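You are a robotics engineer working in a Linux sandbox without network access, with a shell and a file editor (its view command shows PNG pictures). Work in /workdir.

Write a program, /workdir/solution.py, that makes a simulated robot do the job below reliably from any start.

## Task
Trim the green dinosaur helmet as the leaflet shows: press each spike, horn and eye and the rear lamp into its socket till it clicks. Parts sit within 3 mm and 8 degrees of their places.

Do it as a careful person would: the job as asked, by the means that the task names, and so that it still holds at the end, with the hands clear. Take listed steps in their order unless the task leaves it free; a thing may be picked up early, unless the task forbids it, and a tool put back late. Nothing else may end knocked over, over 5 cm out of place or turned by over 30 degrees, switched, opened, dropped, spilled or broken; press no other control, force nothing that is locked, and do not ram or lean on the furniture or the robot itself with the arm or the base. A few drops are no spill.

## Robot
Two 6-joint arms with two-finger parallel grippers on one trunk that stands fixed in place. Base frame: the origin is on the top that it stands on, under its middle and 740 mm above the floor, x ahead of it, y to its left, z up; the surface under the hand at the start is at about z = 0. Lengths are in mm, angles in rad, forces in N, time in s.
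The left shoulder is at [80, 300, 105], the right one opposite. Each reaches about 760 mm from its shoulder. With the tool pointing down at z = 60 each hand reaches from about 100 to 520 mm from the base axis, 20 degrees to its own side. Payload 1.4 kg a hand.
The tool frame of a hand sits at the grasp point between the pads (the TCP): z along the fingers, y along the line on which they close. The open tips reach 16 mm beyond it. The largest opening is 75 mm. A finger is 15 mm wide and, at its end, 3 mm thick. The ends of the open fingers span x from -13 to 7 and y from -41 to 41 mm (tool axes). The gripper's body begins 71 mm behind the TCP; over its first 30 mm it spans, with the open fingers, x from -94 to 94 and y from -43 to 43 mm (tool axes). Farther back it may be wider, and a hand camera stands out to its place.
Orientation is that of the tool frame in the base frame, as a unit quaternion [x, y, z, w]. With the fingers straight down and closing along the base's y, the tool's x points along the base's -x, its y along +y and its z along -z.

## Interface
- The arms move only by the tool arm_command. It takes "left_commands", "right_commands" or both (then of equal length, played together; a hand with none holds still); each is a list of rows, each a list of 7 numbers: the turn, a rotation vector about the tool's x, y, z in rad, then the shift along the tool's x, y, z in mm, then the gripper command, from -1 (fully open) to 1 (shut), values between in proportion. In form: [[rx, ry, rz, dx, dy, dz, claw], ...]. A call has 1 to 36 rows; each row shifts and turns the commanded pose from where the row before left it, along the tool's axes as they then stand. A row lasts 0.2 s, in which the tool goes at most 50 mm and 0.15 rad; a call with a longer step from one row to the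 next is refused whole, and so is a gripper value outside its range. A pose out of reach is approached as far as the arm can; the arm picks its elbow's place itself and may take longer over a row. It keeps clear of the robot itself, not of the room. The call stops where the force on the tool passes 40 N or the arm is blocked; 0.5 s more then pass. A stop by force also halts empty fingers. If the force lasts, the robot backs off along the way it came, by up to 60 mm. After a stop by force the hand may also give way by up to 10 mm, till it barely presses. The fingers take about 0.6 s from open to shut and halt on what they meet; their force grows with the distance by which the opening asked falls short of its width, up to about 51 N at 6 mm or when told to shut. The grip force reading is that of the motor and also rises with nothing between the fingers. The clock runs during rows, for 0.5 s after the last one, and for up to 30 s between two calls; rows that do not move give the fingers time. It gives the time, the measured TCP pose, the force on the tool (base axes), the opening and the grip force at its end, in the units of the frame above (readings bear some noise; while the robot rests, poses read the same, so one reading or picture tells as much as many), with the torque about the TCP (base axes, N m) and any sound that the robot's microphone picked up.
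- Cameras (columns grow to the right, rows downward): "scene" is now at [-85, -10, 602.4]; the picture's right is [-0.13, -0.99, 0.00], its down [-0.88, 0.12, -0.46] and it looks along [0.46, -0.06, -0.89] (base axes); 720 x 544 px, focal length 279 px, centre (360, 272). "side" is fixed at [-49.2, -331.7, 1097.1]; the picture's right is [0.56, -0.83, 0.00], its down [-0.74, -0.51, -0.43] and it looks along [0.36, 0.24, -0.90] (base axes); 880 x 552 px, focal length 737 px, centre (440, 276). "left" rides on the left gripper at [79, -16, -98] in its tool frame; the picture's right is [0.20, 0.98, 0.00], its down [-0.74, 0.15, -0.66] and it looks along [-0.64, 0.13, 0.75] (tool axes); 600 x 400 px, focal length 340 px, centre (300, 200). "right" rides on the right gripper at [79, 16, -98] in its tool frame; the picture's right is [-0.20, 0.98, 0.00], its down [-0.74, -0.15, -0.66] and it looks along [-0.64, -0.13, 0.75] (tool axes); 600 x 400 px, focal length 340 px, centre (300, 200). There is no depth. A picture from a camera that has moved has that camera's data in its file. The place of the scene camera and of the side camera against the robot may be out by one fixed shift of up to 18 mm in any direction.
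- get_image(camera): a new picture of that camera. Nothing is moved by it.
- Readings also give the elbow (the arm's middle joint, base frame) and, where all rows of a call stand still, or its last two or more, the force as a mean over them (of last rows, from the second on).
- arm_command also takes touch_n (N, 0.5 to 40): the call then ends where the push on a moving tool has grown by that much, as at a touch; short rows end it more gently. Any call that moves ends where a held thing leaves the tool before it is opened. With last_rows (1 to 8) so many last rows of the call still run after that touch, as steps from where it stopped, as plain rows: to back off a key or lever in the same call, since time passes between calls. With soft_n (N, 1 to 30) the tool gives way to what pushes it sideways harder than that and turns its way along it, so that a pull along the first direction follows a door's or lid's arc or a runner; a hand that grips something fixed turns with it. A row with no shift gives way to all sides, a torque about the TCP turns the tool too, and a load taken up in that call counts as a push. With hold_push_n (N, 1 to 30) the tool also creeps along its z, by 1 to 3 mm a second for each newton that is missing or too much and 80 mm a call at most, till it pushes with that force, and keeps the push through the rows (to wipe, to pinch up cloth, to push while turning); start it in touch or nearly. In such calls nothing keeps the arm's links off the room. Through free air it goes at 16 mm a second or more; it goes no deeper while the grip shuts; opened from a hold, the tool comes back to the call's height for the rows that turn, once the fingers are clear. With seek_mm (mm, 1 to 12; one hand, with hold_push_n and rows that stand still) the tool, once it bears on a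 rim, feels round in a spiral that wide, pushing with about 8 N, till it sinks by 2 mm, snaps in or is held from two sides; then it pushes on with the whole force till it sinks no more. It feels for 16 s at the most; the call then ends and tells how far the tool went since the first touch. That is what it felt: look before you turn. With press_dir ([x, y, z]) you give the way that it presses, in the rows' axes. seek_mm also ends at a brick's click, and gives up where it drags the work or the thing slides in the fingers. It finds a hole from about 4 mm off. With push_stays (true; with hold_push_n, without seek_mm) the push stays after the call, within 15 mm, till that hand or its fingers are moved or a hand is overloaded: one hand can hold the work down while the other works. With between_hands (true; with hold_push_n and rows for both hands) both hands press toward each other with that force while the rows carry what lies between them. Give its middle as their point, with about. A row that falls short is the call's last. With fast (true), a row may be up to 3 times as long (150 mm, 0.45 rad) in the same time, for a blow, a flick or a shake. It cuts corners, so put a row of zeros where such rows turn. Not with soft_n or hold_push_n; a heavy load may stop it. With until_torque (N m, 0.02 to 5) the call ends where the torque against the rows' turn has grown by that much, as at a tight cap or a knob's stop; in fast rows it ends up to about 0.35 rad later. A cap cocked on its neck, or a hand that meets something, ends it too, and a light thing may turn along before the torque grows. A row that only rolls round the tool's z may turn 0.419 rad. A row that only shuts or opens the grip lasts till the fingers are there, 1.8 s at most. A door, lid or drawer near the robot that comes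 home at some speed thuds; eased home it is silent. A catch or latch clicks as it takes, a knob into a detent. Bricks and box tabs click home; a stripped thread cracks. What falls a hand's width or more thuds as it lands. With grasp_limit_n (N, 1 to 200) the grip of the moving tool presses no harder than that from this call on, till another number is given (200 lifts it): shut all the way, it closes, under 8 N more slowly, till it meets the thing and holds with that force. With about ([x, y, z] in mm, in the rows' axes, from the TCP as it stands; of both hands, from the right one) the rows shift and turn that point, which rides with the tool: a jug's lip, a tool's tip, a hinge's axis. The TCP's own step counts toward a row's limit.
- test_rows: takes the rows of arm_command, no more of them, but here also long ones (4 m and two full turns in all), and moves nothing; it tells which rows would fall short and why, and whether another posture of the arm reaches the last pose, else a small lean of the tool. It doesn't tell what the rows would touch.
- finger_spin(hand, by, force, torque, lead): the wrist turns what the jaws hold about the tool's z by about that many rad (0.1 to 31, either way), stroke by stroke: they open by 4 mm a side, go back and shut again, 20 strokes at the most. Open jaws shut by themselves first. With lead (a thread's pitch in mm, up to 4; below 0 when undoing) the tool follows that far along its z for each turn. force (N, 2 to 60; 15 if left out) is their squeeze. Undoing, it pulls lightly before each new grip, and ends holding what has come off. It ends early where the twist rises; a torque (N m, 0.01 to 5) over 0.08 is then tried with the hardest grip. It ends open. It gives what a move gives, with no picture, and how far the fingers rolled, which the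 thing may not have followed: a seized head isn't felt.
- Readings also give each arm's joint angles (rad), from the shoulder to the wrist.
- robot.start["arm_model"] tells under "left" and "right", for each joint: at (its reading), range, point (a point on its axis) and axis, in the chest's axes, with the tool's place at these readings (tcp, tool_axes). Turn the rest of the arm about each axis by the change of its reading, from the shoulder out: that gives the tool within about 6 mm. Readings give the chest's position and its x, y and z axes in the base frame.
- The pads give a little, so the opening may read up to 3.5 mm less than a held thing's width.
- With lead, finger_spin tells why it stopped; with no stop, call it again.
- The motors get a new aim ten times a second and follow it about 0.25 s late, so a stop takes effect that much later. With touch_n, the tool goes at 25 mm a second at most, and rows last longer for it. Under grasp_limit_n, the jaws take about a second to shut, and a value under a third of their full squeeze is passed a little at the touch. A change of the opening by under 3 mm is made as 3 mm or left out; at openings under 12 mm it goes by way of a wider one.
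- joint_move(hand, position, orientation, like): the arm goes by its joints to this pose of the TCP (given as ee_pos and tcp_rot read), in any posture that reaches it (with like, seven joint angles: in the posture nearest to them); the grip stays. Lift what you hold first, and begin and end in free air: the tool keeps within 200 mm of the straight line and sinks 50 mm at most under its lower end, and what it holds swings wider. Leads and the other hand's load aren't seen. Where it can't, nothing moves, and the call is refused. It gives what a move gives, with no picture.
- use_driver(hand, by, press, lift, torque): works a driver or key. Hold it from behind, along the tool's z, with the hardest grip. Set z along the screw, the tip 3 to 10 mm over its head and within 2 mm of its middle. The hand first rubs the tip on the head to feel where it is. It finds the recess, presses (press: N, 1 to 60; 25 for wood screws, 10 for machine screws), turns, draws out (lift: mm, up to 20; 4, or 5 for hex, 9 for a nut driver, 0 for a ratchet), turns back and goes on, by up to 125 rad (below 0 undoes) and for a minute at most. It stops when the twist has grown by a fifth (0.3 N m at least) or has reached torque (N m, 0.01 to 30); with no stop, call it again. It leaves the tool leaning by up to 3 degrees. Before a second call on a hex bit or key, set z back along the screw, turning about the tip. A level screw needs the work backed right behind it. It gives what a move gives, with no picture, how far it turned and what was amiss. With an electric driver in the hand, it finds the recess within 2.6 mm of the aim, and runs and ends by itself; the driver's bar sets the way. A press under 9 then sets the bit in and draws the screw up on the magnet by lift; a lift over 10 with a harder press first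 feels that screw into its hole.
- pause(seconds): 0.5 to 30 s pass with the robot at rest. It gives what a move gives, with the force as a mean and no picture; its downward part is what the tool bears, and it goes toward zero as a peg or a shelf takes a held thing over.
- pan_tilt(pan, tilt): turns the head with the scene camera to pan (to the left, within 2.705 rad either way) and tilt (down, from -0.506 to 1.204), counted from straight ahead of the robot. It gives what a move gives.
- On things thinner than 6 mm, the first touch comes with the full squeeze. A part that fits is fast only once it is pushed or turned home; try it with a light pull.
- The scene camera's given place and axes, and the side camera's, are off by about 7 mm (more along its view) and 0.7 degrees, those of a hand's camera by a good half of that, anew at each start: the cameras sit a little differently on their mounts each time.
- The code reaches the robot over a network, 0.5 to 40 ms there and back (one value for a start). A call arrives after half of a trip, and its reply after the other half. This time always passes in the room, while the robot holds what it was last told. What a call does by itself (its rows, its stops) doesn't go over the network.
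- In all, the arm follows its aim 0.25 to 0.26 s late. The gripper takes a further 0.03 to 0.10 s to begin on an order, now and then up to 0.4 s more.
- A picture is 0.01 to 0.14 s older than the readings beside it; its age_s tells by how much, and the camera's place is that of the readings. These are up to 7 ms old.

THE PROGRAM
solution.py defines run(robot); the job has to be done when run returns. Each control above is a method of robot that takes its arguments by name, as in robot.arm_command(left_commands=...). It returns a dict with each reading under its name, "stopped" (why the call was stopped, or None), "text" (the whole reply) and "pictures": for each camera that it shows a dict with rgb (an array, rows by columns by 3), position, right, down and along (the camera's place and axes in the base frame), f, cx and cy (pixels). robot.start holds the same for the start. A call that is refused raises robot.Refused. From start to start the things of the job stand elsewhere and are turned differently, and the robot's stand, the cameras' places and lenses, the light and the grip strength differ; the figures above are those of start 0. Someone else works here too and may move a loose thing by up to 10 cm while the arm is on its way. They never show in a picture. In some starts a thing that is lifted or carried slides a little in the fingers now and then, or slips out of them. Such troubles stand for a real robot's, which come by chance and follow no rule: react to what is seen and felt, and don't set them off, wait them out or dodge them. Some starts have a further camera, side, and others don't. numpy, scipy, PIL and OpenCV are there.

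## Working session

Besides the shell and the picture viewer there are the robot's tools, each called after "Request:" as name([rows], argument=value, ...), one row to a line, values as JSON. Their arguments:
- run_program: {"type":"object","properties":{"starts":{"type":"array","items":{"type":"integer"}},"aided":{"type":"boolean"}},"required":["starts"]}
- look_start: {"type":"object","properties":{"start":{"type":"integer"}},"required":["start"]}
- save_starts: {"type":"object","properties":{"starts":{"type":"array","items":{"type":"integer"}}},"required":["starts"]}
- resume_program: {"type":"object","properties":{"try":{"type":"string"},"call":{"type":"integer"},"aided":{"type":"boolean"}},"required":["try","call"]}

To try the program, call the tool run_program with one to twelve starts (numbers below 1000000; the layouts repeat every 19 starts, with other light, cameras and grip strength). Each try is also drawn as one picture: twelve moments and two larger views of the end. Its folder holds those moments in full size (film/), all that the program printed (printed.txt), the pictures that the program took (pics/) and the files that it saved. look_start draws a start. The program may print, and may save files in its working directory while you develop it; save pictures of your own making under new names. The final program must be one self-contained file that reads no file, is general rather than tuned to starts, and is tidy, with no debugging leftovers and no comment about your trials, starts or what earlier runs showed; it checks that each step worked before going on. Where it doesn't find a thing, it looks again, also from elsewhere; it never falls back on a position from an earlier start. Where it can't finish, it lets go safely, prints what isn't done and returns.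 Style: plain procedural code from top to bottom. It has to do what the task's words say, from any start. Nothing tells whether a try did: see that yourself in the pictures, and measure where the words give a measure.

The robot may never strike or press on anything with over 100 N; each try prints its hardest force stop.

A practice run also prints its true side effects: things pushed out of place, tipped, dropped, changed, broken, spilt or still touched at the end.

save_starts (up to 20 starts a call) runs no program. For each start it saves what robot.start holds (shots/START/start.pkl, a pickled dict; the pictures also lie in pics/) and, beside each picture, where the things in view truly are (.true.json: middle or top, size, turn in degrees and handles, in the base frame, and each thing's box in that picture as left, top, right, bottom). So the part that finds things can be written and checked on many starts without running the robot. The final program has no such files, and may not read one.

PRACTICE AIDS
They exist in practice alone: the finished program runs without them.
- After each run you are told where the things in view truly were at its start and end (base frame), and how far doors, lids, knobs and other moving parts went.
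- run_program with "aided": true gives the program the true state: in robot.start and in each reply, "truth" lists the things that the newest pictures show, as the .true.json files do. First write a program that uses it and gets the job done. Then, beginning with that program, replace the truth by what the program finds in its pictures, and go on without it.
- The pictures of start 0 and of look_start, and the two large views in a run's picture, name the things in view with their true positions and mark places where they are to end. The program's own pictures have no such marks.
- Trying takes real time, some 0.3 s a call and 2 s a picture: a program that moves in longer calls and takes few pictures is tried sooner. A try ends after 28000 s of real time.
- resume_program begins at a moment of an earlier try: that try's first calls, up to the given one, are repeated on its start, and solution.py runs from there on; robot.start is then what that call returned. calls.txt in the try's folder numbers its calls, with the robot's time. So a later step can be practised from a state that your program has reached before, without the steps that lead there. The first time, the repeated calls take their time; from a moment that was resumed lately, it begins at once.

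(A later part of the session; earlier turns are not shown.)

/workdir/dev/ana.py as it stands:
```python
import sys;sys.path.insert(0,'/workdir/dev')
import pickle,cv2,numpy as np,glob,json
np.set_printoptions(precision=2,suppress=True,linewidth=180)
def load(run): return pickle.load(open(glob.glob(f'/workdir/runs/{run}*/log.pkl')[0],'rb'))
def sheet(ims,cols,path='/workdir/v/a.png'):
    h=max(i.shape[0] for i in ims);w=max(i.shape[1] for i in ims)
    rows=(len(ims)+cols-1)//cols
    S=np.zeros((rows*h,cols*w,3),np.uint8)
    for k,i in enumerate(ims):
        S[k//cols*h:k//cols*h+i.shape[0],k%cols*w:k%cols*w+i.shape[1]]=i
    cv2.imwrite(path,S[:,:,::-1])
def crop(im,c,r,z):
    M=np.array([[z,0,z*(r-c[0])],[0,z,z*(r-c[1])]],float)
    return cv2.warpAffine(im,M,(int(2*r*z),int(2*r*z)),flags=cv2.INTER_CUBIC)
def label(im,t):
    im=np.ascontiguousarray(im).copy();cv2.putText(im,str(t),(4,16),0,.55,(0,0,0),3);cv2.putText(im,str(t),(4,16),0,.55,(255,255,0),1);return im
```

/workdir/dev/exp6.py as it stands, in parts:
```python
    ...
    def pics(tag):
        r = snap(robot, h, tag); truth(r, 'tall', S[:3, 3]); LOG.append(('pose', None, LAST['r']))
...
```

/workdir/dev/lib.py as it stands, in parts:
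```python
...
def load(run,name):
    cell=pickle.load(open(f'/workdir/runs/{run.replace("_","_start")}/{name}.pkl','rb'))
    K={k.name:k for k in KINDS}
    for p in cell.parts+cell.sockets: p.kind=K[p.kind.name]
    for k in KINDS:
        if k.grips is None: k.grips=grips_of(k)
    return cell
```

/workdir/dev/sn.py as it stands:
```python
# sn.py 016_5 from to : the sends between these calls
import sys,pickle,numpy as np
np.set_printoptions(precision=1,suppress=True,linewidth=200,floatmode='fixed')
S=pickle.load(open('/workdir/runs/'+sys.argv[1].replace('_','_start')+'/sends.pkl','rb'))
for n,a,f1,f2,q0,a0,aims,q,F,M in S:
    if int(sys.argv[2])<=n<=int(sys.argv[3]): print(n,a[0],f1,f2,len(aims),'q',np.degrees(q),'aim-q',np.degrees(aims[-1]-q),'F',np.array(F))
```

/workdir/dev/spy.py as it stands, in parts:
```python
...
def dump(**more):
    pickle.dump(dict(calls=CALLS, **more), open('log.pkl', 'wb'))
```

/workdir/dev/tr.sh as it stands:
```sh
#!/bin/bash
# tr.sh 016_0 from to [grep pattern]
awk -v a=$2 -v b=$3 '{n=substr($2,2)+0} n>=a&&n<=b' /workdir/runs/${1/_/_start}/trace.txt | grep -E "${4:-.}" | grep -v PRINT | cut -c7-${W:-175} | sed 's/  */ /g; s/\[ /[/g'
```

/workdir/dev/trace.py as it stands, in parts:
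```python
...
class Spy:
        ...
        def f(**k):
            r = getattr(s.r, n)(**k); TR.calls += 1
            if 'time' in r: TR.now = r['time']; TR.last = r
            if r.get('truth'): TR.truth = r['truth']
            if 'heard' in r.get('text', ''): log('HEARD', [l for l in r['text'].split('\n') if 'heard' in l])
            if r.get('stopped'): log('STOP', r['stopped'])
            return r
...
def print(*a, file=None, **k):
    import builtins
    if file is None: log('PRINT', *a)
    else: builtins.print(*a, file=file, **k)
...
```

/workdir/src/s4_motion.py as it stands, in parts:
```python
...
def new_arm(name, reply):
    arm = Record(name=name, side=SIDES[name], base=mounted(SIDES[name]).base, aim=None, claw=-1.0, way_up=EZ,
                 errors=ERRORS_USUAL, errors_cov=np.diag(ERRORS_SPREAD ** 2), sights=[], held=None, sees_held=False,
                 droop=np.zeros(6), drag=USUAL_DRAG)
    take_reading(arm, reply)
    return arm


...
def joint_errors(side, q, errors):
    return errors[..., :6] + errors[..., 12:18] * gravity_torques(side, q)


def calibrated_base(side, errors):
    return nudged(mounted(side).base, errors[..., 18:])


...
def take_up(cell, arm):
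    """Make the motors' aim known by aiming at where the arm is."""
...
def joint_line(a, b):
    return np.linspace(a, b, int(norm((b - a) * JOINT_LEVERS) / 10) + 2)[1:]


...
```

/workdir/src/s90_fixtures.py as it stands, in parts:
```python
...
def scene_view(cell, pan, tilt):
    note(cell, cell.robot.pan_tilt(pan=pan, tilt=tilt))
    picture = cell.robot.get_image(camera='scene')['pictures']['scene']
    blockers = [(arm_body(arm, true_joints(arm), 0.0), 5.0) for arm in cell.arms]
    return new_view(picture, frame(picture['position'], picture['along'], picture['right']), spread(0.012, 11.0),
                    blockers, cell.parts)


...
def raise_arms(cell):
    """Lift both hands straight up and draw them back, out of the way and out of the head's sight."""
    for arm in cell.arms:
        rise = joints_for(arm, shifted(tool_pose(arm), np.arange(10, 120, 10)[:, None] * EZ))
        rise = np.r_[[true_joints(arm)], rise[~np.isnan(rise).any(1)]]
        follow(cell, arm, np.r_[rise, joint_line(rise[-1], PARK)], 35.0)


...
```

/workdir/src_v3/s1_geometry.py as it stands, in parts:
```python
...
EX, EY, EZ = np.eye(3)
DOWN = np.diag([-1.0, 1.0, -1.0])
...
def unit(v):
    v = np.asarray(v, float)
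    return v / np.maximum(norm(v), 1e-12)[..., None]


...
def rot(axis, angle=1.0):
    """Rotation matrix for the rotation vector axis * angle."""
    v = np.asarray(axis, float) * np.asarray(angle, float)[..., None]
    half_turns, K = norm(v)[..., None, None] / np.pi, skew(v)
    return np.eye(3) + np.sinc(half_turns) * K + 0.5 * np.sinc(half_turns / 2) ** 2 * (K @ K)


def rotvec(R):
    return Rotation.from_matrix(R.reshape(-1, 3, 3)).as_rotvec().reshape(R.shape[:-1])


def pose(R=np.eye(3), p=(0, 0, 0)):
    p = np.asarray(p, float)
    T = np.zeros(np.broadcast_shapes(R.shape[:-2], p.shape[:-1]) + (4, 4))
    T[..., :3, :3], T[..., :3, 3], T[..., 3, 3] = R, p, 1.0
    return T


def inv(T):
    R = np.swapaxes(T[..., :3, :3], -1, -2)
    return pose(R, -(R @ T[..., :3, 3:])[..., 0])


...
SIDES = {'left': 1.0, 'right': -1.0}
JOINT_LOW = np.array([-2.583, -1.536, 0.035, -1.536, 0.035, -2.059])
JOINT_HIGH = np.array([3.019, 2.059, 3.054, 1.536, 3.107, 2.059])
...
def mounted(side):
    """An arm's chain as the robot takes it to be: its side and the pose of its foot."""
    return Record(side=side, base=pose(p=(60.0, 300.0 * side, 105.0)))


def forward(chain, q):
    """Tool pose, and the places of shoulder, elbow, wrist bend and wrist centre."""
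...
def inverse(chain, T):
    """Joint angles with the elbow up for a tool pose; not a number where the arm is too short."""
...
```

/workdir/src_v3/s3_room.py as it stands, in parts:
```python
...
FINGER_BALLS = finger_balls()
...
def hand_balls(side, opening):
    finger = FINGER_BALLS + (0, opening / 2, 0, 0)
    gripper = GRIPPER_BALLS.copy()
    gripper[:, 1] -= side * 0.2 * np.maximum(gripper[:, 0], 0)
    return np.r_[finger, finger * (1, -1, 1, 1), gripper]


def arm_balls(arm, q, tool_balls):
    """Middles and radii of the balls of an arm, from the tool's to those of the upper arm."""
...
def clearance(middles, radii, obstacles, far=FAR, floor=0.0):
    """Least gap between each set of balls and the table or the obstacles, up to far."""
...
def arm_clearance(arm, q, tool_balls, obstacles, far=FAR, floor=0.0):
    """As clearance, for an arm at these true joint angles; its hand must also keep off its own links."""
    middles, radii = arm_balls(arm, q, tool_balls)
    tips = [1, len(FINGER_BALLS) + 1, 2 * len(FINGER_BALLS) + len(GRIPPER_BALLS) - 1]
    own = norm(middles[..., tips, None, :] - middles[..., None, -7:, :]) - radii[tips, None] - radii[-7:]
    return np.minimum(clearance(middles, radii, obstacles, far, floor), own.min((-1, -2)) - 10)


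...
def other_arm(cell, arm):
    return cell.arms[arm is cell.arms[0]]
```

```bash
cd /workdir; cat dev/lib.py; cat > dev/e1.py <<'E'
from lib import *
import pickle
cell=load('018_22','c222')
S=pickle.load(open('/workdir/runs/018_start22/sends.pkl','rb'))
arm=cell.arms[1]; arm.base=calibrated_base(arm.side,arm.errors)
print(np.degrees(arm.errors[:6]), arm.errors[18:], cell.helmet.T[:3,3])
for n,a,f1,f2,q0,a0,aims,q,F,M in S:
    if n in (240,242):
        for k,aim in enumerate(aims):
            qq=aim+joint_errors(arm.side,aim,arm.errors)
            T=forward(arm,qq)[0]
            b=hand_balls(arm.side,60.)
            print(n,k,np.degrees(aim).round(0),T[:3,3].round(0),T[:3,2].round(2),[ round(float(arm_clearance(arm,qq,b,[t],200.,-500)),0) for t in cell.fixtures])
        print('reached',forward(arm,q+joint_errors(arm.side,q,arm.errors))[0][:3,3])
print([t.shape[0].paint for t in cell.fixtures])
E
cd dev; python e1.py | cut -c1-160 | head -50
```

```text
import glob,sys,pickle,json,time
for _f in sorted(glob.glob('/workdir/src/s[0-9]*.py')):
    exec(compile(open(_f).read(),_f,'exec'))
np.set_printoptions(precision=2,suppress=True,linewidth=200)
def truth_of(s):
    out={}
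    for f in glob.glob(f'/workdir/shots/{s}/pics/*.true.json'):
        d=json.load(open(f))
        for t in (d if isinstance(d,list) else d['things']): out[(t['name'],tuple(t['centre']))]=t
    return list(out.values())
KIND={'tall spike':TALL,'medium spike':MEDIUM,'small spike':SMALL,'dinosaur horn':HORN,'dinosaur eye':EYE,'rear lamp':LAMP}
def load(run,name):
    cell=pickle.load(open(f'/workdir/runs/{run.replace("_","_start")}/{name}.pkl','rb'))
    K={k.name:k for k in KINDS}
    for p in cell.parts+cell.sockets: p.kind=K[p.kind.name]
    for k in KINDS:
        if k.grips is None: k.grips=grips_of(k)
    return cell
[-0.38 -0.6   1.5   3.44 -0.1   2.52] [ 0.01 -0.01 -0.   13.5  -1.29  0.17] [ 312.1  -170.75    0.69]
240 0 [-32. -20.  88.  55.  91.  -1.] [ 322. -463.  314.] [ 0.66 -0.43 -0.61] [96.0, 96.0, 96.0, 67.0, 96.0, 96.0]
240 1 [-27. -19.  88.  56.  92.   1.] [ 333. -442.  301.] [ 0.66 -0.37 -0.65] [95.0, 95.0, 95.0, 68.0, 95.0, 95.0]
240 2 [-20. -19.  90.  58.  93.   4.] [ 341. -408.  289.] [ 0.66 -0.3  -0.69] [93.0, 93.0, 93.0, 68.0, 93.0, 93.0]
240 3 [-13. -19.  91.  60.  95.   8.] [ 344. -371.  276.] [ 0.65 -0.23 -0.73] [92.0, 92.0, 92.0, 68.0, 92.0, 92.0]
240 4 [ -5. -19.  92.  62.  96.  12.] [ 343. -335.  264.] [ 0.62 -0.16 -0.77] [91.0, 91.0, 91.0, 68.0, 91.0, 91.0]
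240 5 [  3. -19.  94.  64.  98.  16.] [ 335. -300.  252.] [ 0.59 -0.11 -0.8 ] [91.0, 91.0, 91.0, 68.0, 91.0, 91.0]
240 6 [ 11. -19.  95.  66. 100.  20.] [ 323. -266.  241.] [ 0.55 -0.06 -0.83] [91.0, 91.0, 91.0, 68.0, 91.0, 91.0]
240 7 [ 20. -19.  97.  68. 101.  24.] [ 306. -235.  229.] [ 0.51 -0.03 -0.86] [77.0, 92.0, 92.0, 68.0, 92.0, 92.0]
240 8 [ 29. -19.  98.  71. 103.  28.] [ 284. -207.  219.] [ 0.47 -0.   -0.88] [62.0, 93.0, 93.0, 69.0, 93.0, 93.0]
240 9 [ 36. -19.  99.  73. 105.  31.] [ 264. -189.  210.] [ 0.43  0.   -0.9 ] [52.0, 94.0, 94.0, 69.0, 94.0, 94.0]
240 10 [ 44. -18. 101.  75. 106.  36.] [ 238. -171.  201.] [ 0.41  0.   -0.91] [58.0, 96.0, 96.0, 69.0, 96.0, 96.0]
240 11 [ 54. -18. 102.  78. 108.  40.] [ 208. -157.  192.] [ 0.38 -0.01 -0.92] [63.0, 98.0, 98.0, 69.0, 98.0, 98.0]
240 12 [ 65. -18. 104.  81. 111.  46.] [ 175. -149.  183.] [ 0.38 -0.03 -0.93] [70.0, 98.0, 98.0, 69.0, 98.0, 98.0]
240 13 [ 77. -18. 106.  84. 113.  51.] [ 144. -148.  176.] [ 0.39 -0.04 -0.92] [85.0, 98.0, 98.0, 69.0, 98.0, 98.0]
240 14 [ 87. -18. 108.  87. 115.  56.] [ 117. -152.  169.] [ 0.43 -0.05 -0.9 ] [97.0, 97.0, 97.0, 69.0, 97.0, 97.0]
240 15 [ 88. -19. 116.  84. 115.  57.] [ 115. -169.  140.] [ 0.43 -0.1  -0.9 ] [88.0, 94.0, 94.0, 57.0, 94.0, 94.0]
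240 16 [ 89. -20. 125.  82. 115.  57.] [ 114. -194.  111.] [ 0.42 -0.19 -0.88] [80.0, 90.0, 90.0, 34.0, 90.0, 90.0]
240 17 [ 89. -20. 130.  80. 115.  57.] [ 113. -210.   91.] [ 0.42 -0.25 -0.87] [74.0, 79.0, 90.0, 20.0, 90.0, 90.0]
240 18 [ 89. -18. 133.  77. 115.  57.] [ 113. -211.   77.] [ 0.42 -0.26 -0.87] [63.0, 68.0, 97.0, 17.0, 97.0, 97.0]
reached [ 114.25 -190.58  103.93]
242 0 [ 90. -21. 125.  79. 116.  52.] [ 115. -185.  108.] [ 0.44 -0.13 -0.89] [73.0, 88.0, 88.0, 40.0, 88.0, 88.0]
242 1 [ 90. -20. 123.  80. 115.  48.] [ 114. -186.  116.] [ 0.42 -0.14 -0.9 ] [76.0, 76.0, 76.0, 42.0, 76.0, 76.0]
242 2 [ 89. -19. 121.  81. 114.  41.] [ 115. -181.  126.] [ 0.4  -0.11 -0.91] [63.0, 63.0, 63.0, 44.0, 63.0, 63.0]
242 3 [ 89. -19. 118.  81. 113.  34.] [ 116. -175.  136.] [ 0.38 -0.09 -0.92] [49.0, 49.0, 49.0, 49.0, 49.0, 49.0]
242 4 [ 89. -18. 115.  82. 111.  26.] [ 117. -169.  147.] [ 0.36 -0.07 -0.93] [37.0, 37.0, 37.0, 37.0, 37.0, 37.0]
242 5 [ 88. -17. 112.  83. 110.  19.] [ 119. -163.  157.] [ 0.34 -0.04 -0.94] [28.0, 28.0, 28.0, 28.0, 28.0, 28.0]
242 6 [ 88. -17. 109.  83. 109.  14.] [ 121. -158.  165.] [ 0.33 -0.02 -0.94] [22.0, 22.0, 22.0, 22.0, 22.0, 22.0]
242 7 [ 88. -16. 107.  83. 108.   9.] [ 123. -154.  172.] [ 0.32 -0.01 -0.95] [19.0, 19.0, 19.0, 19.0, 19.0, 19.0]
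242 8 [ 88. -16. 106.  84. 108.   5.] [ 124. -150.  178.] [ 0.3   0.01 -0.95] [18.0, 18.0, 18.0, 18.0, 18.0, 18.0]
242 9 [ 88. -15. 104.  84. 107.   1.] [ 126. -146.  184.] [ 0.29  0.03 -0.96] [18.0, 18.0, 18.0, 18.0, 18.0, 18.0]
242 10 [ 88. -15. 102.  85. 106.  -3.] [ 128. -142.  190.] [ 0.28  0.04 -0.96] [20.0, 20.0, 20.0, 20.0, 20.0, 20.0]
242 11 [ 87. -14. 100.  85. 105.  -8.] [ 130. -137.  196.] [ 0.27  0.06 -0.96] [23.0, 23.0, 23.0, 23.0, 23.0, 23.0]
242 12 [ 87. -14.  98.  85. 104. -14.] [ 132. -132.  204.] [ 0.26  0.08 -0.96] [25.0, 25.0, 25.0, 25.0, 25.0, 25.0]
242 13 [ 87. -13.  96.  86. 103. -19.] [ 134. -126.  212.] [ 0.24  0.1  -0.97] [24.0, 24.0, 24.0, 24.0, 24.0, 24.0]
242 14 [ 87. -13.  93.  86. 102. -25.] [ 137. -119.  220.] [ 0.23  0.12 -0.97] [26.0, 26.0, 26.0, 26.0, 26.0, 26.0]
242 15 [ 86. -12.  91.  87. 101. -31.] [ 139. -112.  229.] [ 0.21  0.15 -0.97] [30.0, 30.0, 30.0, 30.0, 30.0, 30.0]
242 16 [ 86. -14. 100.  83. 101. -32.] [ 139. -124.  195.] [ 0.2   0.08 -0.98] [40.0, 40.0, 40.0, 40.0, 40.0, 40.0]
242 17 [ 87. -14. 109.  80. 101. -32.] [ 136. -141.  160.] [ 0.2  -0.01 -0.98] [40.0, 40.0, 40.0, 40.0, 40.0, 40.0]
242 18 [ 87. -15. 118.  77. 101. -32.] [ 135. -163.  128.] [ 0.19 -0.09 -0.98] [31.0, 31.0, 31.0, 31.0, 31.0, 31.0]
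242 19 [ 87. -16. 126.  75. 101. -31.] [ 133. -185.  102.] [ 0.19 -0.17 -0.97] [25.0, 25.0, 25.0, 25.0, 25.0, 25.0]
242 20 [ 87. -16. 131.  73. 101. -31.] [ 132. -203.   85.] [ 0.18 -0.22 -0.96] [23.0, 23.0, 23.0, 23.0, 23.0, 23.0]
242 21 [ 87. -15. 134.  70. 101. -31.] [ 132. -204.   71.] [ 0.18 -0.24 -0.95] [28.0, 28.0, 28.0, 25.0, 28.0, 28.0]
reached [ 115.7  -183.8   121.94]
['green', None, 'paper', None, 'blue', 'blue']
```

```bash
cd /workdir; ls runs/018_start22/pics | grep -v json | sed -n 60,110p | tr '\n' ' '; cat dev/ov.py
```

```text
178_left.png 180_right.png 181_left.png 185_right.png 186_left.png 188_right.png 189_left.png 198_right.png 200_right.png 205_right.png 209_right.png 211_right.png 212_left.png 214_right.png 215_left.png 220_right.png 221_left.png 223_right.png 224_left.png 235_right.png 239_right.png 242_right.png 248_right.png 252_right.png 262_left.png 264_left.png 271_right.png 284_right.png 286_right.png 297_left.png 302_right.png 305_right.png 311_left.png 313_left.png 320_left.png 324_left.png 332_left.png 335_left.png 338_left.png 341_left.png 345_left.png 348_left.png 350_left.png 351_right.png 353_left.png 354_right.png 358_left.png 359_right.png 361_left.png 362_right.png 371_right.png import sys;sys.path.insert(0,'/workdir/dev')
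from ana import *
# usage: ov.py run_dir n1 n2 ... [full]
d=glob.glob(f'/workdir/runs/{sys.argv[1]}*')[0] if '_' not in sys.argv[1] else '/workdir/runs/'+sys.argv[1].replace('_','_start');ims=[];full='full' in sys.argv
for n in sys.argv[2:]:
    if n=='full': continue
    if '_' in n: d='/workdir/runs/'+n.replace('_','_start');continue
    f=glob.glob(f'{d}/ov/{int(n):03d}_*')[0];im=cv2.imread(f)[:,:,::-1]
    ims.append(label(im if full else im[60:360,150:450],n))
sheet(ims,2 if full else 4)
```

```bash
cd /workdir; grep -n get_image runs/018_start22/calls.txt | sed -n 60,100p | awk '{printf "%s ", $1}'; echo; ls runs/018_start22/pics | grep -v json | wc -l; grep -c get_image runs/018_start22/calls.txt; cat > dev/pics.py <<'E'
import sys;sys.path.insert(0,'/workdir/dev')
from ana import *
# pics.py run call1 call2 ... : the pictures taken at or after these calls
d='/workdir/runs/'+sys.argv[1].replace('_','_start')
calls=[int(l.split()[0]) for l in open(d+'/calls.txt') if 'get_image' in l]
files=sorted(glob.glob(d+'/pics/*.png'),key=lambda f:int(f.split('/')[-1].split('_')[0]))
files=[f for f in files if not f.split('/')[-1].startswith('000')]
print(len(calls),len(files))
ims=[]
for c in sys.argv[2:]:
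    k=next(i for i,x in enumerate(calls) if x>=int(c))
    ims.append(label(cv2.resize(cv2.imread(files[k])[:,:,::-1],(450,300)),str(calls[k])))
sheet(ims,3)
E
python dev/pics.py 018_22 210 216 220 228 230 237 247 250 260
```

```text
159:159 161:161 162:162 170:170 172:172 177:177 180:180 182:182 183:183 185:185 186:186 191:191 192:192 194:194 195:195 205:205 208:208 210:210 216:216 220:220 228:228 230:230 237:237 249:249 251:251 260:260 265:265 268:268 273:273 275:275 282:282 285:285 293:293 296:296 299:299 301:301 305:305 308:308 310:310 311:311 313:313 
190
186
186 186
```

View /workdir/v/a.png

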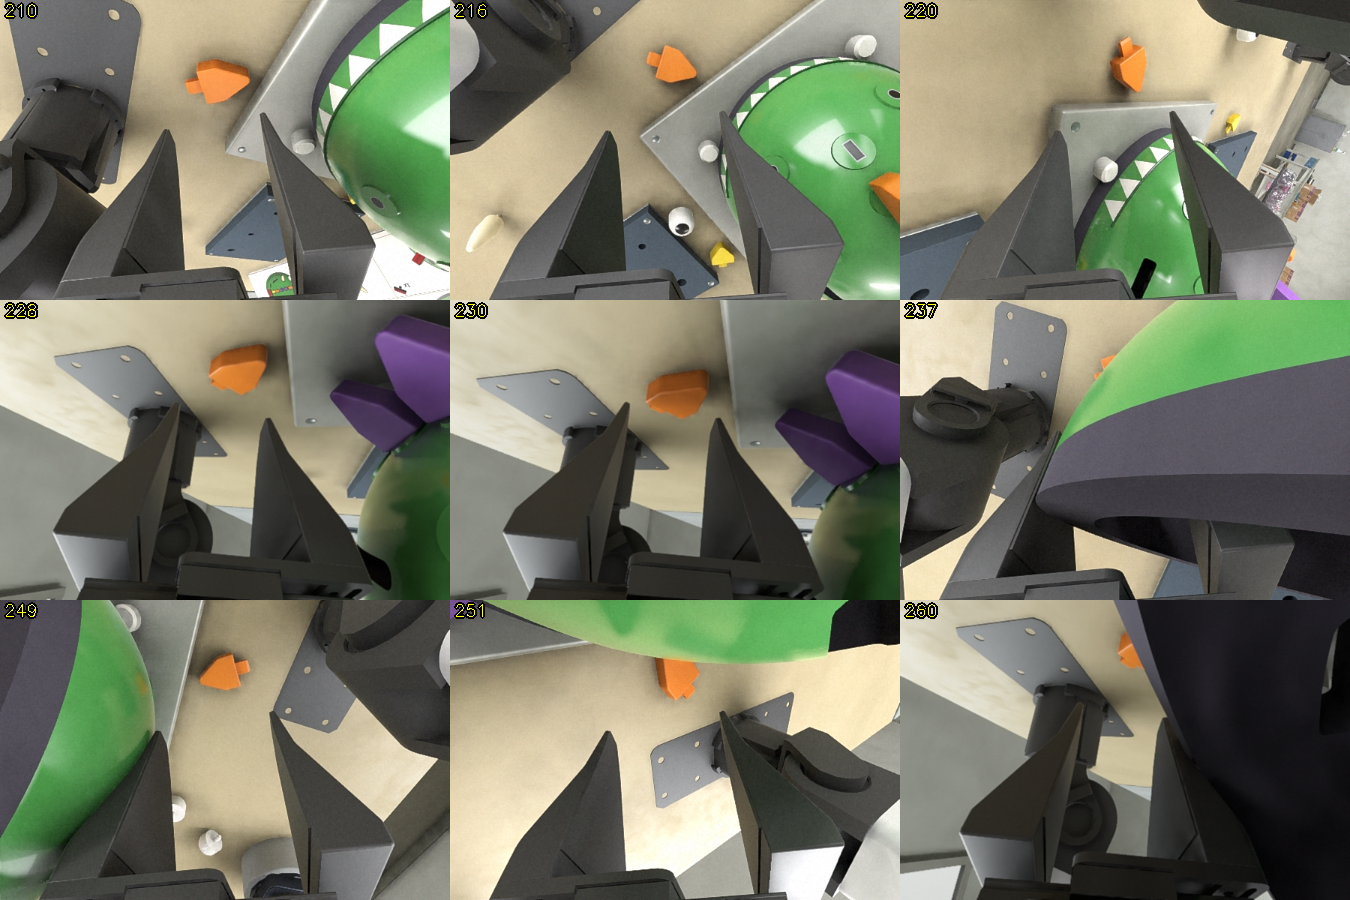

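```bash
cd /workdir; cat > dev/clr.py <<'E'
# clr.py run snapshot from to : least modelled clearance of each send, per obstacle
from lib import *
run,name,a,b=sys.argv[1:5]
cell=load(run,name)
S=pickle.load(open(f'/workdir/runs/{run.replace("_","_start")}/sends.pkl','rb'))
names=['helmet','jig','leaf','stand','tray0','tray1']
for arm in cell.arms: arm.base=calibrated_base(arm.side,arm.errors)
for n,an,f1,f2,q0,a0,aims,q,F,M in S:
    if int(a)<=n<=int(b):
        arm=cell.arms[an=='right']
        path=np.vstack([joint_line(u,v) for u,v in zip(np.r_[[q0],aims[:-1]],aims)])
        qq=path+joint_errors(arm.side,path,arm.errors)
        balls=hand_balls(arm.side,60.)
        out=[]
        things=list(zip(names,cell.fixtures))+[(p.kind.name+('*' if p.socket else ''),p) for p in cell.parts if p.T is not None]
        for nm,t in things:
            m,r=arm_balls(arm,qq,balls)
            g=clearance(m,r,[t],60.,-500)
            if g.min()<25:
                k=g.argmin(); j=clearance(m[k][:,None],r[:,None],[t],60.,-500).argmin()
                out.append(f'{nm} {g.min():.0f}@{k}/{len(g)} ball{j-len(balls) if j>=len(balls) else ("f" if j<2*len(FINGER_BALLS) else "g%d"%(j-2*len(FINGER_BALLS)))}')
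        print(n,an[0],f1,np.degrees(q).round(0),forward(arm,qq[-1])[0][:3,3].round(0),out)
E
cd dev; python clr.py 018_22 c220 209 227
```

```text
209 r travel [ 42. -39. 140.  76. 100.  96.] [ 140. -222.   64.] ['stand -7@66/70 ballf']
211 r glide [ 42. -39. 144.  72. 100.  95.] [ 142. -227.   24.] ['helmet 14@11/12 ballf', 'jig -2@10/12 ballf', 'stand -7@0/12 ballf', 'medium spike 7@11/12 ballf']
213 r travel [ 41. -36. 127.  86. 100.  95.] [ 146. -221.  125.] ['helmet 24@0/17 ballf', 'jig 25@0/17 ballf', 'stand -7@5/17 ballf']
214 r travel [-34. -19.  86.  53.  90.  -3.] [ 325. -480.  327.] ['stand 17@0/75 ballf', 'medium spike* 18@16/75 ballf']
215 r travel [ -0. -21. 127.  82.  78.  21.] [ 154. -248.  117.] ['stand 17@49/50 ballf']
217 r travel [  0. -21. 124.  85.  78.  21.] [ 158. -248.  132.] ['stand 19@0/4 ballf']
218 r travel [-34. -19.  87.  53.  90.  -3.] [ 326. -482.  323.] []
219 r travel [-22.   1. 130.  80.  61. -65.] [ 170. -289.   65.] ['jig 15@54/55 ballf']
221 r travel [-22.  -3. 124.  87.  61. -65.] [ 183. -295.  100.] ['jig 22@0/7 ballf']
222 r travel [ 25. -40. 141.  74.  90.  79.] [ 140. -224.   64.] ['stand -8@104/110 ballf', 'medium spike* 19@80/110 ballf']
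224 r travel [ 26. -37. 124.  86.  90.  79.] [ 146. -220.  142.] ['stand -7@1/15 ballf']
225 r travel [-34. -19.  87.  53.  89.  -3.] [ 326. -478.  325.] ['stand 24@0/63 ballf']
227 l travel [ 78.  45.  59.  51.  71. -36.] [ 138. -217.   58.] ['helmet 3@106/126 ballf', 'stand 2@125/126 ballf', 'tall spike* -7@100/126 ballf', 'tall spike* 16@98/126 ballf', 'medium spike* -7@107/126 ballf']
```

```bash
cd /workdir; W=150 dev/tr.sh 018_25 160 400 'PICK|DELIVER|SETBACK|HEARD|inspect|STOP|search|PRINT'; echo; W=150 dev/tr.sh 018_25 339 352
```

```text
#170 inspect medium spike [126.6 152.7 5.7] tilt 90 moved [-0.5 0.1 -0.0]
#170 PICK medium spike right w27 p-45 c2.0 ->H 4.7 [234.0 101.0 18.0]
#179 DELIVER medium spike right w27 p-45 c2.0 ->H 4.6 [234.0 101.0 18.0]
#197 SETBACK the right arm was stopped: a row was out of reach
#197 DELIVER medium spike right w27 p-45 c2.0 ->H 5.4 [234.0 101.0 18.0]
#217 SETBACK the right arm was stopped: a row was out of reach
#217 DELIVER medium spike right w27 p-45 c2.0 ->H 5.5 [234.0 101.0 18.0]
#242 PICK medium spike right w12 p40 c0.1 ->S 0.7 [308.4 -167.0 136.5]
#253 DELIVER medium spike right w12 p40 c0.1 ->S 2.2 [308.4 -167.0 136.5]
#275 HEARD ['heard: snap']
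#284 inspect medium spike [140.2 -595.6 6.5] tilt 90 moved [0.0 -0.8 0.4]
#284 PICK medium spike right w27 p270 c0.6 ->T 9.7 [225.4 -649.3 6.0]
#293 DELIVER medium spike right w27 p270 c0.6 ->T 9.0 [225.4 -649.3 6.0]
#306 inspect medium spike [223.9 -648.9 8.5] tilt 88 moved [-1.1 1.1 0.0]
#306 PICK medium spike right w27 p-45 c1.1 ->H 4.4 [234.0 101.0 18.0]
#317 DELIVER medium spike right w27 p-45 c1.1 ->H 4.1 [234.1 -505.2 17.7]
#339 PICK medium spike right w12 p5 c0.0 ->S 0.2 [215.2 -167.1 129.3]
#349 DELIVER medium spike right w12 p5 c0.0 ->S 1.7 [215.2 -167.1 129.3]
#351 HEARD ['heard: thud']
#351 STOP stopped in row 12 (right hand): the held thing left the tool; the commanded pose is now the measured one
#351 SETBACK the right arm was stopped: stopped in row 12 (right hand): the held thing left the tool; the commanded pose is now the measured one
#354 search [220.0 -495.0 24.0]
#356 search [265.0 -450.0 24.0]
#358 search [190.0 -570.0 24.0]
#360 search [310.0 -405.0 24.0]
#362 search [85.0 -675.0 24.0]
#365 search [160.0 30.0 24.0]
#367 search [460.0 195.0 24.0]
#369 search [250.0 390.0 24.0]
#372 search [505.0 -165.0 24.0]
#377 inspect medium spike [441.8 -237.2 17.7] tilt 121 moved [-0.1 -2.4 -0.2]
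#377 SETBACK no way to grip the medium spike
#377 SETBACK no way to grip the medium spike
#377 SETBACK no way to grip the medium spike
#377 SETBACK no way to grip the medium spike
#377 SETBACK no way to grip the medium spike
#377 SETBACK no way to grip the medium spike
#377 SETBACK no way to grip the medium spike
#377 SETBACK no way to grip the medium spike
#377 SETBACK no way to grip the medium spike
#377 SETBACK no way to grip the medium spike
#377 SETBACK no way to grip the medium spike
#377 SETBACK no way to grip the medium spike

#339 PICK medium spike right w12 p5 c0.0 ->S 0.2 [215.2 -167.1 129.3]
#342 anchor blue 0.80/163 hand [0.4 -0.7 -0.2][-1.6 0.7 0.8] thing 
#342 anchor orange 0.77/58 hand [-0.0 -0.0 -0.0][-0.0 -0.0 -0.0] thing [0.8 0.3 0.7][0.4 1.1 0.0] ov165
#344 anchor blue 0.81/160 hand [0.1 -0.3 0.2][-0.5 -0.2 0.1] thing 
#344 anchor orange 0.72/69 hand [-0.0 0.1 -0.0][0.1 0.1 0.1] thing [0.5 -0.2 0.4][-0.1 -0.0 -0.2] ov166
#346 settle 2 0.9
#349 held 0.76/37 w11.0 change [-0.5 0.1 -0.3][0.2 -0.5 -0.8] vs plan [-0.5 -0.0 -0.3][-0.3 -0.5 -0.8] ov167
#349 DELIVER medium spike right w12 p5 c0.0 ->S 1.7 [215.2 -167.1 129.3]
#351 HEARD ['heard: thud']
#351 STOP stopped in row 12 (right hand): the held thing left the tool; the commanded pose is now the measured one
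#351 SETBACK the right arm was stopped: stopped in row 12 (right hand): the held thing left the tool; the commanded pose is now the measured one
```

```bash
cd /workdir; W=150 dev/tr.sh 018_27 200 277 'PICK|DELIVER|SETBACK|HEARD|inspect|STOP|search' | head -14; python dev/sn.py 018_27 272 277; echo;  W=150 dev/tr.sh 018_30 560 570; python dev/sn.py 018_30 560 575; echo; W=150 dev/tr.sh 018_32 915 940 'PICK|DELIVER|SETBACK|HEARD|inspect|STOP|search' | head; python dev/sn.py 018_32 930 940
```

```text
#212 PICK medium spike right w12 p5 c0.0 ->S 0.2 [209.5 -120.4 129.4]
#222 DELIVER medium spike right w12 p5 c0.0 ->S 0.2 [209.5 -120.4 129.4]
#242 HEARD ['heard: snap']
#252 inspect medium spike [354.6 -362.8 5.7] tilt 91 moved [-1.6 0.9 -0.1]
#252 PICK medium spike right w27 p90 c1.2 ->T 8.9 [150.8 140.0 6.0]
#260 DELIVER medium spike right w27 p90 c1.2 ->T 8.9 [150.8 140.0 6.0]
#274 inspect medium spike [148.2 139.2 5.6] tilt 90 moved [-4.3 -1.3 -2.3]
#274 PICK medium spike right w27 p-45 c2.0 ->H 4.9 [229.6 148.4 17.8]
#276 SETBACK the right arm was stopped: a row was out of reach
#276 PICK medium spike right w27 p-45 c2.0 ->H 5.4 [229.6 148.4 17.8]
#276 SETBACK joint_move was refused: it found no way there; nothing moved
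#276 PICK medium spike right w27 p-45 c2.0 ->H 5.3 [229.6 148.4 17.8]
#276 SETBACK joint_move was refused: it found no way there; nothing moved
#276 PICK medium spike right w27 p-45 c2.0 ->H 5.4 [229.6 148.4 17.8]
273 l travel follow 12 q [  8.8 -16.2 130.4  83.1  63.9 108.2] aim-q [-0.5  0.4  0.0  0.9 -0.4  0.1] F [ 0.5 -0.7  0.5]
275 l travel follow 21 q [-34.6 -20.9  87.7  58.8  90.0  -0.0] aim-q [-0.2 -0.1 -0.5 -0.7  0.1 -0.3] F [ 0.6 -0.4  0.6]
276 r travel follow 24 q [ 90.9  38.4  63.0  76.3 134.3  93.2] aim-q [ 3.5  2.9  3.3 -3.4  1.7  2.9] F [ 0.6 -1.2 -1.0]

#565 examine horn 0.89 [148.2 -285.5 11.4] ov169
#565 inspect horn [148.4 -285.4 11.5] tilt 1 moved [-1.5 0.3 0.4]
#565 PICK horn right w19 p-15 c0.0 ->S 1.0 [292.3 -218.2 122.3]
#567 SETBACK the right arm was stopped: a row was out of reach
#567 PICK horn right w19 p-20 c0.0 ->S 1.1 [292.3 -218.2 122.3]
#569 SETBACK the right arm was stopped: a row was out of reach
#569 PICK horn right w19 p-20 c0.0 ->S 1.5 [292.3 -218.2 122.3]
560 l travel follow 4 q [ 59.1  -2.4 109.7  18.6  88.6   6.8] aim-q [-0.3 -0.9 -0.1  0.2 -0.2 -0.1] F [ 0.4 -1.9 -0.9]
561 l travel follow 18 q [-36.7 -20.9  89.4  59.8  89.8   1.1] aim-q [-0.4 -0.5  0.1  0.1 -0.2 -0.1] F [-0.5 -0.1 -1.7]
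562 r travel follow 13 q [ -8.1 -16.2 129.8  79.9  89.7  16.9] aim-q [ 0.5 -0.4  0.4  1.0  0.3  0.7] F [ 0.1  0.7 -0.2]
564 r travel follow 24 q [-12.7 -16.7 130.0  81.9  76.5 -45.8] aim-q [ 0.2  0.5 -0.1 -0.4 -0.8  0.0] F [0.2 0.9 0.0]
566 r travel follow 1 q [-12.7 -17.4 129.2  83.1  76.4 -45.9] aim-q [ 0.2  0.1 -1.5  0.5 -0.7  0.1] F [ 0.4 -0.5 -0.9]
567 r travel follow 24 q [-14.4 -22.1 125.0  87.4  84.8  20.2] aim-q [ 0.7  1.6 11.7 -9.3  0.1  0.7] F [0.4 0.4 1.8]
569 r travel follow 5 q [-15.6 -16.9 127.9  86.3  83.2  18.3] aim-q [-0.2  1.7  7.8 -7.6 -0.5 -0.3] F [-0.2  0.1 -0.3]
571 r travel follow 2 q [-15.7 -17.4 124.7  86.8  83.3  18.4] aim-q [ 0.2 -0.1 -0.8  0.4 -0.1 -0.1] F [ 0.6  0.3 -0.4]
572 r travel follow 5 q [-16.1 -17.1 127.3  86.6  83.3  17.6] aim-q [ 0.3  1.9  8.5 -7.9 -0.1  0.3] F [-0.2  0.2  0.6]
574 r travel follow 2 q [-16.1 -17.2 123.3  86.6  83.3  17.6] aim-q [ 0.1 -0.4 -0.7  0.1 -0.0  0.4] F [-0.3 -0.4 -0.5]
575 r travel follow 16 q [ -8.1 -10.2 127.3  86.1  84.9  10.4] aim-q [ 0.2  3.1  7.2 -8.6  0.1 -0.0] F [ 0.8 -1.0  0.5]

#920 inspect lamp [123.7 100.2 12.4] tilt 2 moved [-0.2 -0.2 1.1]
#920 PICK lamp left w22 p-40 c0.0 ->T 6.3 [143.1 -100.0 20.6]
#930 DELIVER lamp left w22 p-40 c0.0 ->T 6.5 [143.1 -100.0 20.6]
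#939 SETBACK the left arm was stopped: a row was out of reach
#939 SETBACK joint_move was refused: it found no way there; nothing moved
#939 SETBACK joint_move was refused: it found no way there; nothing moved
#939 SETBACK joint_move was refused: it found no way there; nothing moved
#939 SETBACK joint_move was refused: it found no way there; nothing moved
#939 SETBACK joint_move was refused: it found no way there; nothing moved
#939 SETBACK joint_move was refused: it found no way there; nothing moved
931 l travel follow 3 q [ 43.9  15.4 112.5  82.3  62.6  39.2] aim-q [-0.2 -0.8 -0.3  0.2 -0.5 -0.1] F [-0.2  1.0 -0.6]
932 l travel follow 23 q [ 95.5  32.9  85.1  67.1 141.8  98.3] aim-q [ 0.0  0.8  0.5 -0.5  0.6  0.2] F [-0.1 -1.0  0.4]
934 l glide follow 4 q [ 95.3  37.7  82.1  67.6 142.4 100.4] aim-q [-0.2  0.7 -0.7  0.3  0.6  0.3] F [ 0.6  1.2 -0.8]
935 l glide follow 3 q [ 95.3  38.1  82.4  66.8 142.8 100.6] aim-q [-0.2  0.9  1.0 -1.2  0.1  0.1] F [-1.6 -0.3  4.6]
936 l let_go ease 3 q [ 95.3  38.1  82.4  66.9 143.1 100.5] aim-q [-0.1  0.0 -0.1 -0.2 -0.2  0.1] F [0.4 0.5 1.6]
937 l let_go set_opening 1 q [ 95.3  38.1  82.4  66.5 143.1 100.5] aim-q [-0.1  0.0 -0.1  0.2 -0.3  0.0] F [ 0.1  0.0 -0.4]
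938 l glide follow 5 q [ 95.2  36.4  80.1  70.6 143.2 100.3] aim-q [-0.1 -0.5 -1.5  1.2 -0.3  0.2] F [ 1.3  1.2 -0.3]
939 l travel follow 9 q [ 95.0  35.6  60.2  87.4 143.1 100.2] aim-q [-0.1  0.2 -0.7 -0.4 -0.3 -0.5] F [ 0.0  2.1 -1.3]
```

```bash
cd /workdir; cat dev/build.sh; cat > dev/probe.py <<'E'


def run(robot):
    import time
    cell = Record(robot=robot, arms=[new_arm(name, robot.start) for name in SIDES], fixtures=[], clicked=False, parts=[],
                  setbacks=0, random=np.random.default_rng(0))
    raise_arms(cell)
    for arm in cell.arms: take_up(cell, arm)
    def test(arm, qs):
        path = np.vstack([np.linspace(a, b, 9)[1:] for a, b in zip([arm.aim] + qs[:-1], qs)])
        poses = forward(mounted(arm.side), np.r_[[arm.aim], path])[0]
        steps = inv(poses[:-1]) @ poses[1:]
        rows = np.c_[rotvec(steps[:, :3, :3]), steps[:, :3, 3], np.full(len(steps), -1.0)]
        t = time.time()
        r = robot.test_rows(**{arm.name + '_commands': rows.tolist()})
        print(round(time.time() - t, 2), {k: v for k, v in r.items() if k != 'pictures'})
    R = np.radians
    test(cell.arms[1], [R([-14, -21, 110, 80, 85, 20]), R([-14, -20.5, 137, 78, 85, 20])])
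    test(cell.arms[1], [R([60, 0, 80, 76, 100, 50]), R([94.4, 41.3, 66.3, 73, 136, 96])])
    test(cell.arms[0], [R([60, 0, 80, 76, 100, 50]), R([95, 35.8, 59.5, 87, 143, 100])])
    test(cell.arms[0], [R([30, 0, 80, 76, 100, 50])])
E
dev/build.sh dev/probe.py; grep -n "def raise_arms" -A14 src/s90_fixtures.py
```

```text
#!/bin/bash
# usage: build.sh [extra files]
cd /workdir; cat src/s[0-9]*.py "$@" > solution.py; python -m py_compile solution.py && wc -l solution.py
2058 solution.py
121:def raise_arms(cell):
122-    """Lift both hands straight up and draw them back, out of the way and out of the head's sight."""
123-    for arm in cell.arms:
124-        rise = joints_for(arm, shifted(tool_pose(arm), np.arange(10, 120, 10)[:, None] * EZ))
125-        rise = np.r_[[true_joints(arm)], rise[~np.isnan(rise).any(1)]]
126-        follow(cell, arm, np.r_[rise, joint_line(rise[-1], PARK)], 35.0)
127-
128-
129-# ---------------------------------------------------------------- looking with a hand
130-
131-def take_shot(cell, arm):
132-    other = other_arm(cell, arm)
133-    return Record(arm=arm, q=arm.q, opening=arm.opening, other=arm_in_sight(other, true_joints(other)),
134-                  picture=cell.robot.get_image(camera=arm.name)['pictures'][arm.name])
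135-
```

Request:
run_program(starts=[0])

```text
start 0: the program ran to its end; ended at 10 s after 10 calls; force stops 0; side effects: none; picture: runs/019_start0/film.png
truly, at the start (base frame, mm): small spike middle [209.0, 52.0, 6.0], turned -146.0 degrees; medium spike middle [483.0, -426.0, 6.0], turned -139.0 degrees; tall spike middle [408.0, 80.0, 33.0], turned -90.0 degrees; tall spike middle [333.0, -460.0, 33.0], turned -90.0 degrees; medium spike middle [229.0, 168.0, 6.0], turned -156.0 degrees; small spike middle [349.0, -539.0, 6.0], turned -91.0 degrees; dinosaur horn middle [351.0, 320.0, 25.0], turned -135.0 degrees; dinosaur horn middle [396.0, -596.0, 9.0], turned 42.0 degrees; dinosaur eye middle [460.0, 160.0, 16.0], turned -68.0 degrees; dinosaur eye middle [198.0, -202.0, 16.0], turned 125.0 degrees; rear lamp middle [585.0, 2.0, 15.0], turned -62.0 degrees; dinosaur helmet middle [370.0, -120.0, 78.0], turned -90.0 degrees; leaflet middle [643.0, -367.0, 133.0], turned -96.0 degrees
truly, at the end (base frame, mm): small spike middle [209.0, 52.0, 6.0], turned -146.0 degrees; medium spike middle [483.0, -426.0, 6.0], turned -139.0 degrees; tall spike middle [408.0, 80.0, 33.0], turned -90.0 degrees; tall spike middle [333.0, -460.0, 33.0], turned -90.0 degrees; medium spike middle [229.0, 168.0, 6.0], turned -156.0 degrees; small spike middle [349.0, -539.0, 6.0], turned -91.0 degrees; dinosaur horn middle [351.0, 320.0, 25.0], turned -135.0 degrees; dinosaur horn middle [396.0, -596.0, 9.0], turned 42.0 degrees; dinosaur eye middle [460.0, 160.0, 16.0], turned -68.0 degrees; dinosaur eye middle [198.0, -202.0, 16.0], turned 125.0 degrees; rear lamp middle [585.0, 2.0, 15.0], turned -62.0 degrees; leaflet middle [643.0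, -367.0, 133.0], turned -96.0 degrees; dinosaur helmet middle [370.0, -120.0, 78.0], turned -90.0 degrees
0.53 {'stopped': None, 'text': "right hand would fall short: row 16 (row 16: the arm would meet the robot's body; short by 15.0 mm and 0.052 rad; no clear posture reaches the last pose from here)", 'right hand would fall short': "row 16 (row 16: the arm would meet the robot's body; short by 15.0 mm and 0.052 rad; no clear posture reaches the last pose from here)"}
0.26 {'stopped': None, 'text': 'every row is in reach', 'every row is in reach': ''}
0.25 {'stopped': None, 'text': 'every row is in reach', 'every row is in reach': ''}
0.27 {'stopped': None, 'text': 'every row is in reach', 'every row is in reach': ''}
```

```bash
cd /workdir; cat > dev/probe.py <<'E'


def run(robot):
    import time, pickle, re
    cell = Record(robot=robot, arms=[new_arm(name, robot.start) for name in SIDES], fixtures=[], clicked=False, parts=[],
                  setbacks=0, random=np.random.default_rng(int(abs(robot.start['left_ee_pos'][0]) * 10)))
    raise_arms(cell)
    for arm in cell.arms: take_up(cell, arm)
    out = []
    def test(arm, path):
        poses = forward(mounted(arm.side), np.r_[[arm.aim], path])[0]
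        steps = inv(poses[:-1]) @ poses[1:]
        rows = np.c_[rotvec(steps[:, :3, :3]), steps[:, :3, 3], np.full(len(steps), -1.0)]
        try: r = robot.test_rows(**{arm.name + '_commands': rows.tolist()})['text']
        except robot.Refused as e: r = 'refused ' + str(e)
        out.append((arm.side, path, r, other_arm(cell, arm).q))
        return r
    R = np.radians
    for q0 in (94, 98, 102, 106, 110):
        print(q0, test(cell.arms[1], np.r_[np.linspace(cell.arms[1].aim, R([60, 0, 80, 76, 100, 50]), 9)[1:], np.linspace(R([60, 0, 80, 76, 100, 50]), R([q0, 41.3, 66.3, 73, 136, 96]), 21)[1:]])[:200])
    rnd = cell.random; t0 = time.time()
    while time.time() - t0 < 420:
        arm = cell.arms[rnd.integers(2)]; ch = mounted(arm.side)
        cross = rnd.random() < 0.4
        p = np.array([rnd.uniform(60, 200), arm.side * (rnd.uniform(-260, 120) if cross else rnd.uniform(120, 480)), rnd.uniform(5, 40)])
        tilt = rot(unit(np.r_[rnd.normal(0, 1, 2), 0]), rnd.uniform(0, 1.0))
        T = pose(tilt @ rot(EZ, rnd.uniform(0, 6.3)) @ DOWN, p)
        q = inverse(ch, T)
        if np.isnan(q).any() or np.minimum(q - JOINT_LOW, JOINT_HIGH - q).min() < 0.04: continue
        up = q.copy(); up[:4] = (min(q[0], 1.0), -0.1, 1.5, min(q[3], 1.2))
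        path = np.r_[np.linspace(arm.aim, up, 7)[1:], up + (q - up) * (1 - np.linspace(1, 0, 31)[1:, None] ** 1.6)]
        test(arm, path)
    pickle.dump(out, open('probe.pkl', 'wb'))
    print(len(out), sum('short' in o[2] for o in out))
E
dev/build.sh dev/probe.py
```

```text
2071 solution.py
```

Request:
run_program(starts=[27,32])

```text
start 27: the program ran to its end; ended at 41 s after 923 calls; force stops 0; side effects: none; picture: runs/020_start27/film.png
truly, at the start (base frame, mm): small spike middle [143.0, 234.0, 6.0], turned 130.0 degrees; medium spike middle [371.0, -369.0, 6.0], turned -105.0 degrees; tall spike middle [308.0, 80.0, 33.0], turned -90.0 degrees; tall spike middle [233.0, -460.0, 33.0], turned -90.0 degrees; medium spike middle [104.0, 16.0, 6.0], turned 119.0 degrees; small spike middle [289.0, -264.0, 6.0], turned 70.0 degrees; dinosaur horn middle [303.0, 330.0, 25.0], turned 123.0 degrees; dinosaur horn middle [168.0, -320.0, 9.0], turned 45.0 degrees; dinosaur eye middle [23.0, 106.0, 16.0], turned -146.0 degrees; dinosaur eye middle [188.0, -519.0, 16.0], turned 125.0 degrees; rear lamp middle [282.0, 23.0, 19.0], turned -101.0 degrees; leaflet middle [540.0, -415.0, 133.0], turned -99.0 degrees; dinosaur helmet middle [270.0, -120.0, 78.0], turned -90.0 degrees
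truly, at the end (base frame, mm): small spike middle [143.0, 234.0, 6.0], turned 130.0 degrees; medium spike middle [371.0, -369.0, 6.0], turned -105.0 degrees; tall spike middle [308.0, 80.0, 33.0], turned -90.0 degrees; tall spike middle [233.0, -460.0, 33.0], turned -90.0 degrees; medium spike middle [104.0, 16.0, 6.0], turned 119.0 degrees; small spike middle [289.0, -264.0, 6.0], turned 70.0 degrees; dinosaur horn middle [303.0, 330.0, 25.0], turned 123.0 degrees; dinosaur horn middle [168.0, -320.0, 9.0], turned 45.0 degrees; dinosaur eye middle [23.0, 106.0, 16.0], turned -146.0 degrees; dinosaur eye middle [188.0, -519.0, 16.0], turned 125.0 degrees; rear lamp middle [282.0, 23.0, 19.0], turned -101.0 degrees; leaflet middle [540.0, -415.0, 133.0], turned -99.0 degrees; dinosaur helmet middle [270.0, -120.0, 78.0], turned -90.0 degrees
94 every row is in reach
98 right hand would fall short: row 28 (row 28: the arm would meet the robot's body; short by 4.0 mm and 0.0 rad; no clear posture reaches the last pose from here; it does with the tool turned by [0.175,
102 right hand would fall short: row 28 (row 28: the arm would meet the robot's body; short by 13.0 mm and 0.017 rad; no clear posture reaches the last pose from here; it does with the tool turned by [0.1
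106 right hand would fall short: row 28 (row 28: the arm would meet the robot's body; short by 3.0 mm and 0.0 rad; no clear posture reaches the last pose from here; it does with the tool turned by [-0.052
110 right hand would fall short: row 27, 28 (row 27: the arm would meet the robot's body; short by 10.0 mm and 0.017 rad; no clear posture reaches the last pose from here; it does with the tool turned by 
917 495

start 32: the program ran to its end; ended at 35 s after 935 calls; force stops 0; side effects: none; picture: runs/020_start32/film.png
truly, at the start (base frame, mm): small spike middle [190.0, 58.0, 6.0], turned 55.0 degrees; medium spike middle [472.0, -539.0, 6.0], turned -167.0 degrees; tall spike middle [408.0, 80.0, 33.0], turned -90.0 degrees; tall spike middle [333.0, -460.0, 33.0], turned -90.0 degrees; medium spike middle [206.0, 202.0, 6.0], turned 58.0 degrees; small spike middle [479.0, -427.0, 6.0], turned 8.0 degrees; dinosaur horn middle [392.0, 304.0, 9.0], turned -180.0 degrees; dinosaur horn middle [358.0, -267.0, 9.0], turned 122.0 degrees; dinosaur eye middle [461.0, 181.0, 16.0], turned -29.0 degrees; dinosaur eye middle [333.0, -255.0, 16.0], turned -99.0 degrees; rear lamp middle [121.0, 99.0, 15.0], turned 3.0 degrees; dinosaur helmet middle [370.0, -120.0, 78.0], turned -90.0 degrees; leaflet middle [651.0, -454.0, 133.0], turned -99.0 degrees
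truly, at the end (base frame, mm): small spike middle [190.0, 58.0, 6.0], turned 55.0 degrees; medium spike middle [472.0, -539.0, 6.0], turned -167.0 degrees; tall spike middle [408.0, 80.0, 33.0], turned -90.0 degrees; tall spike middle [333.0, -460.0, 33.0], turned -90.0 degrees; medium spike middle [206.0, 202.0, 6.0], turned 58.0 degrees; small spike middle [479.0, -427.0, 6.0], turned 8.0 degrees; dinosaur horn middle [392.0, 304.0, 9.0], turned -180.0 degrees; dinosaur horn middle [358.0, -267.0, 9.0], turned 122.0 degrees; dinosaur eye middle [461.0, 181.0, 16.0], turned -29.0 degrees; dinosaur eye middle [333.0, -255.0, 16.0], turned -99.0 degrees; rear lamp middle [121.0, 99.0, 15.0], turned 3.0 degrees; leaflet middle [651.0, -454.0, 133.0], turned -99.0 degrees; dinosaur helmet middle [370.0, -120.0, 78.0], turned -90.0 degrees
94 every row is in reach
98 right hand would fall short: row 28 (row 28: the arm would meet the robot's body; short by 4.0 mm and 0.0 rad; no clear posture reaches the last pose from here; it does with the tool turned by [0.175,
102 right hand would fall short: row 28 (row 28: the arm would meet the robot's body; short by 14.0 mm and 0.035 rad; no clear posture reaches the last pose from here; it does with the tool turned by [0.1
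106 right hand would fall short: row 28 (row 28: the arm would meet the robot's body; short by 3.0 mm and 0.0 rad; no clear posture reaches the last pose from here; it does with the tool turned by [-0.052
110 right hand would fall short: row 27, 28 (row 27: the arm would meet the robot's body; short by 11.0 mm and 0.017 rad; no clear posture reaches the last pose from here; it does with the tool turned by 
929 493
```

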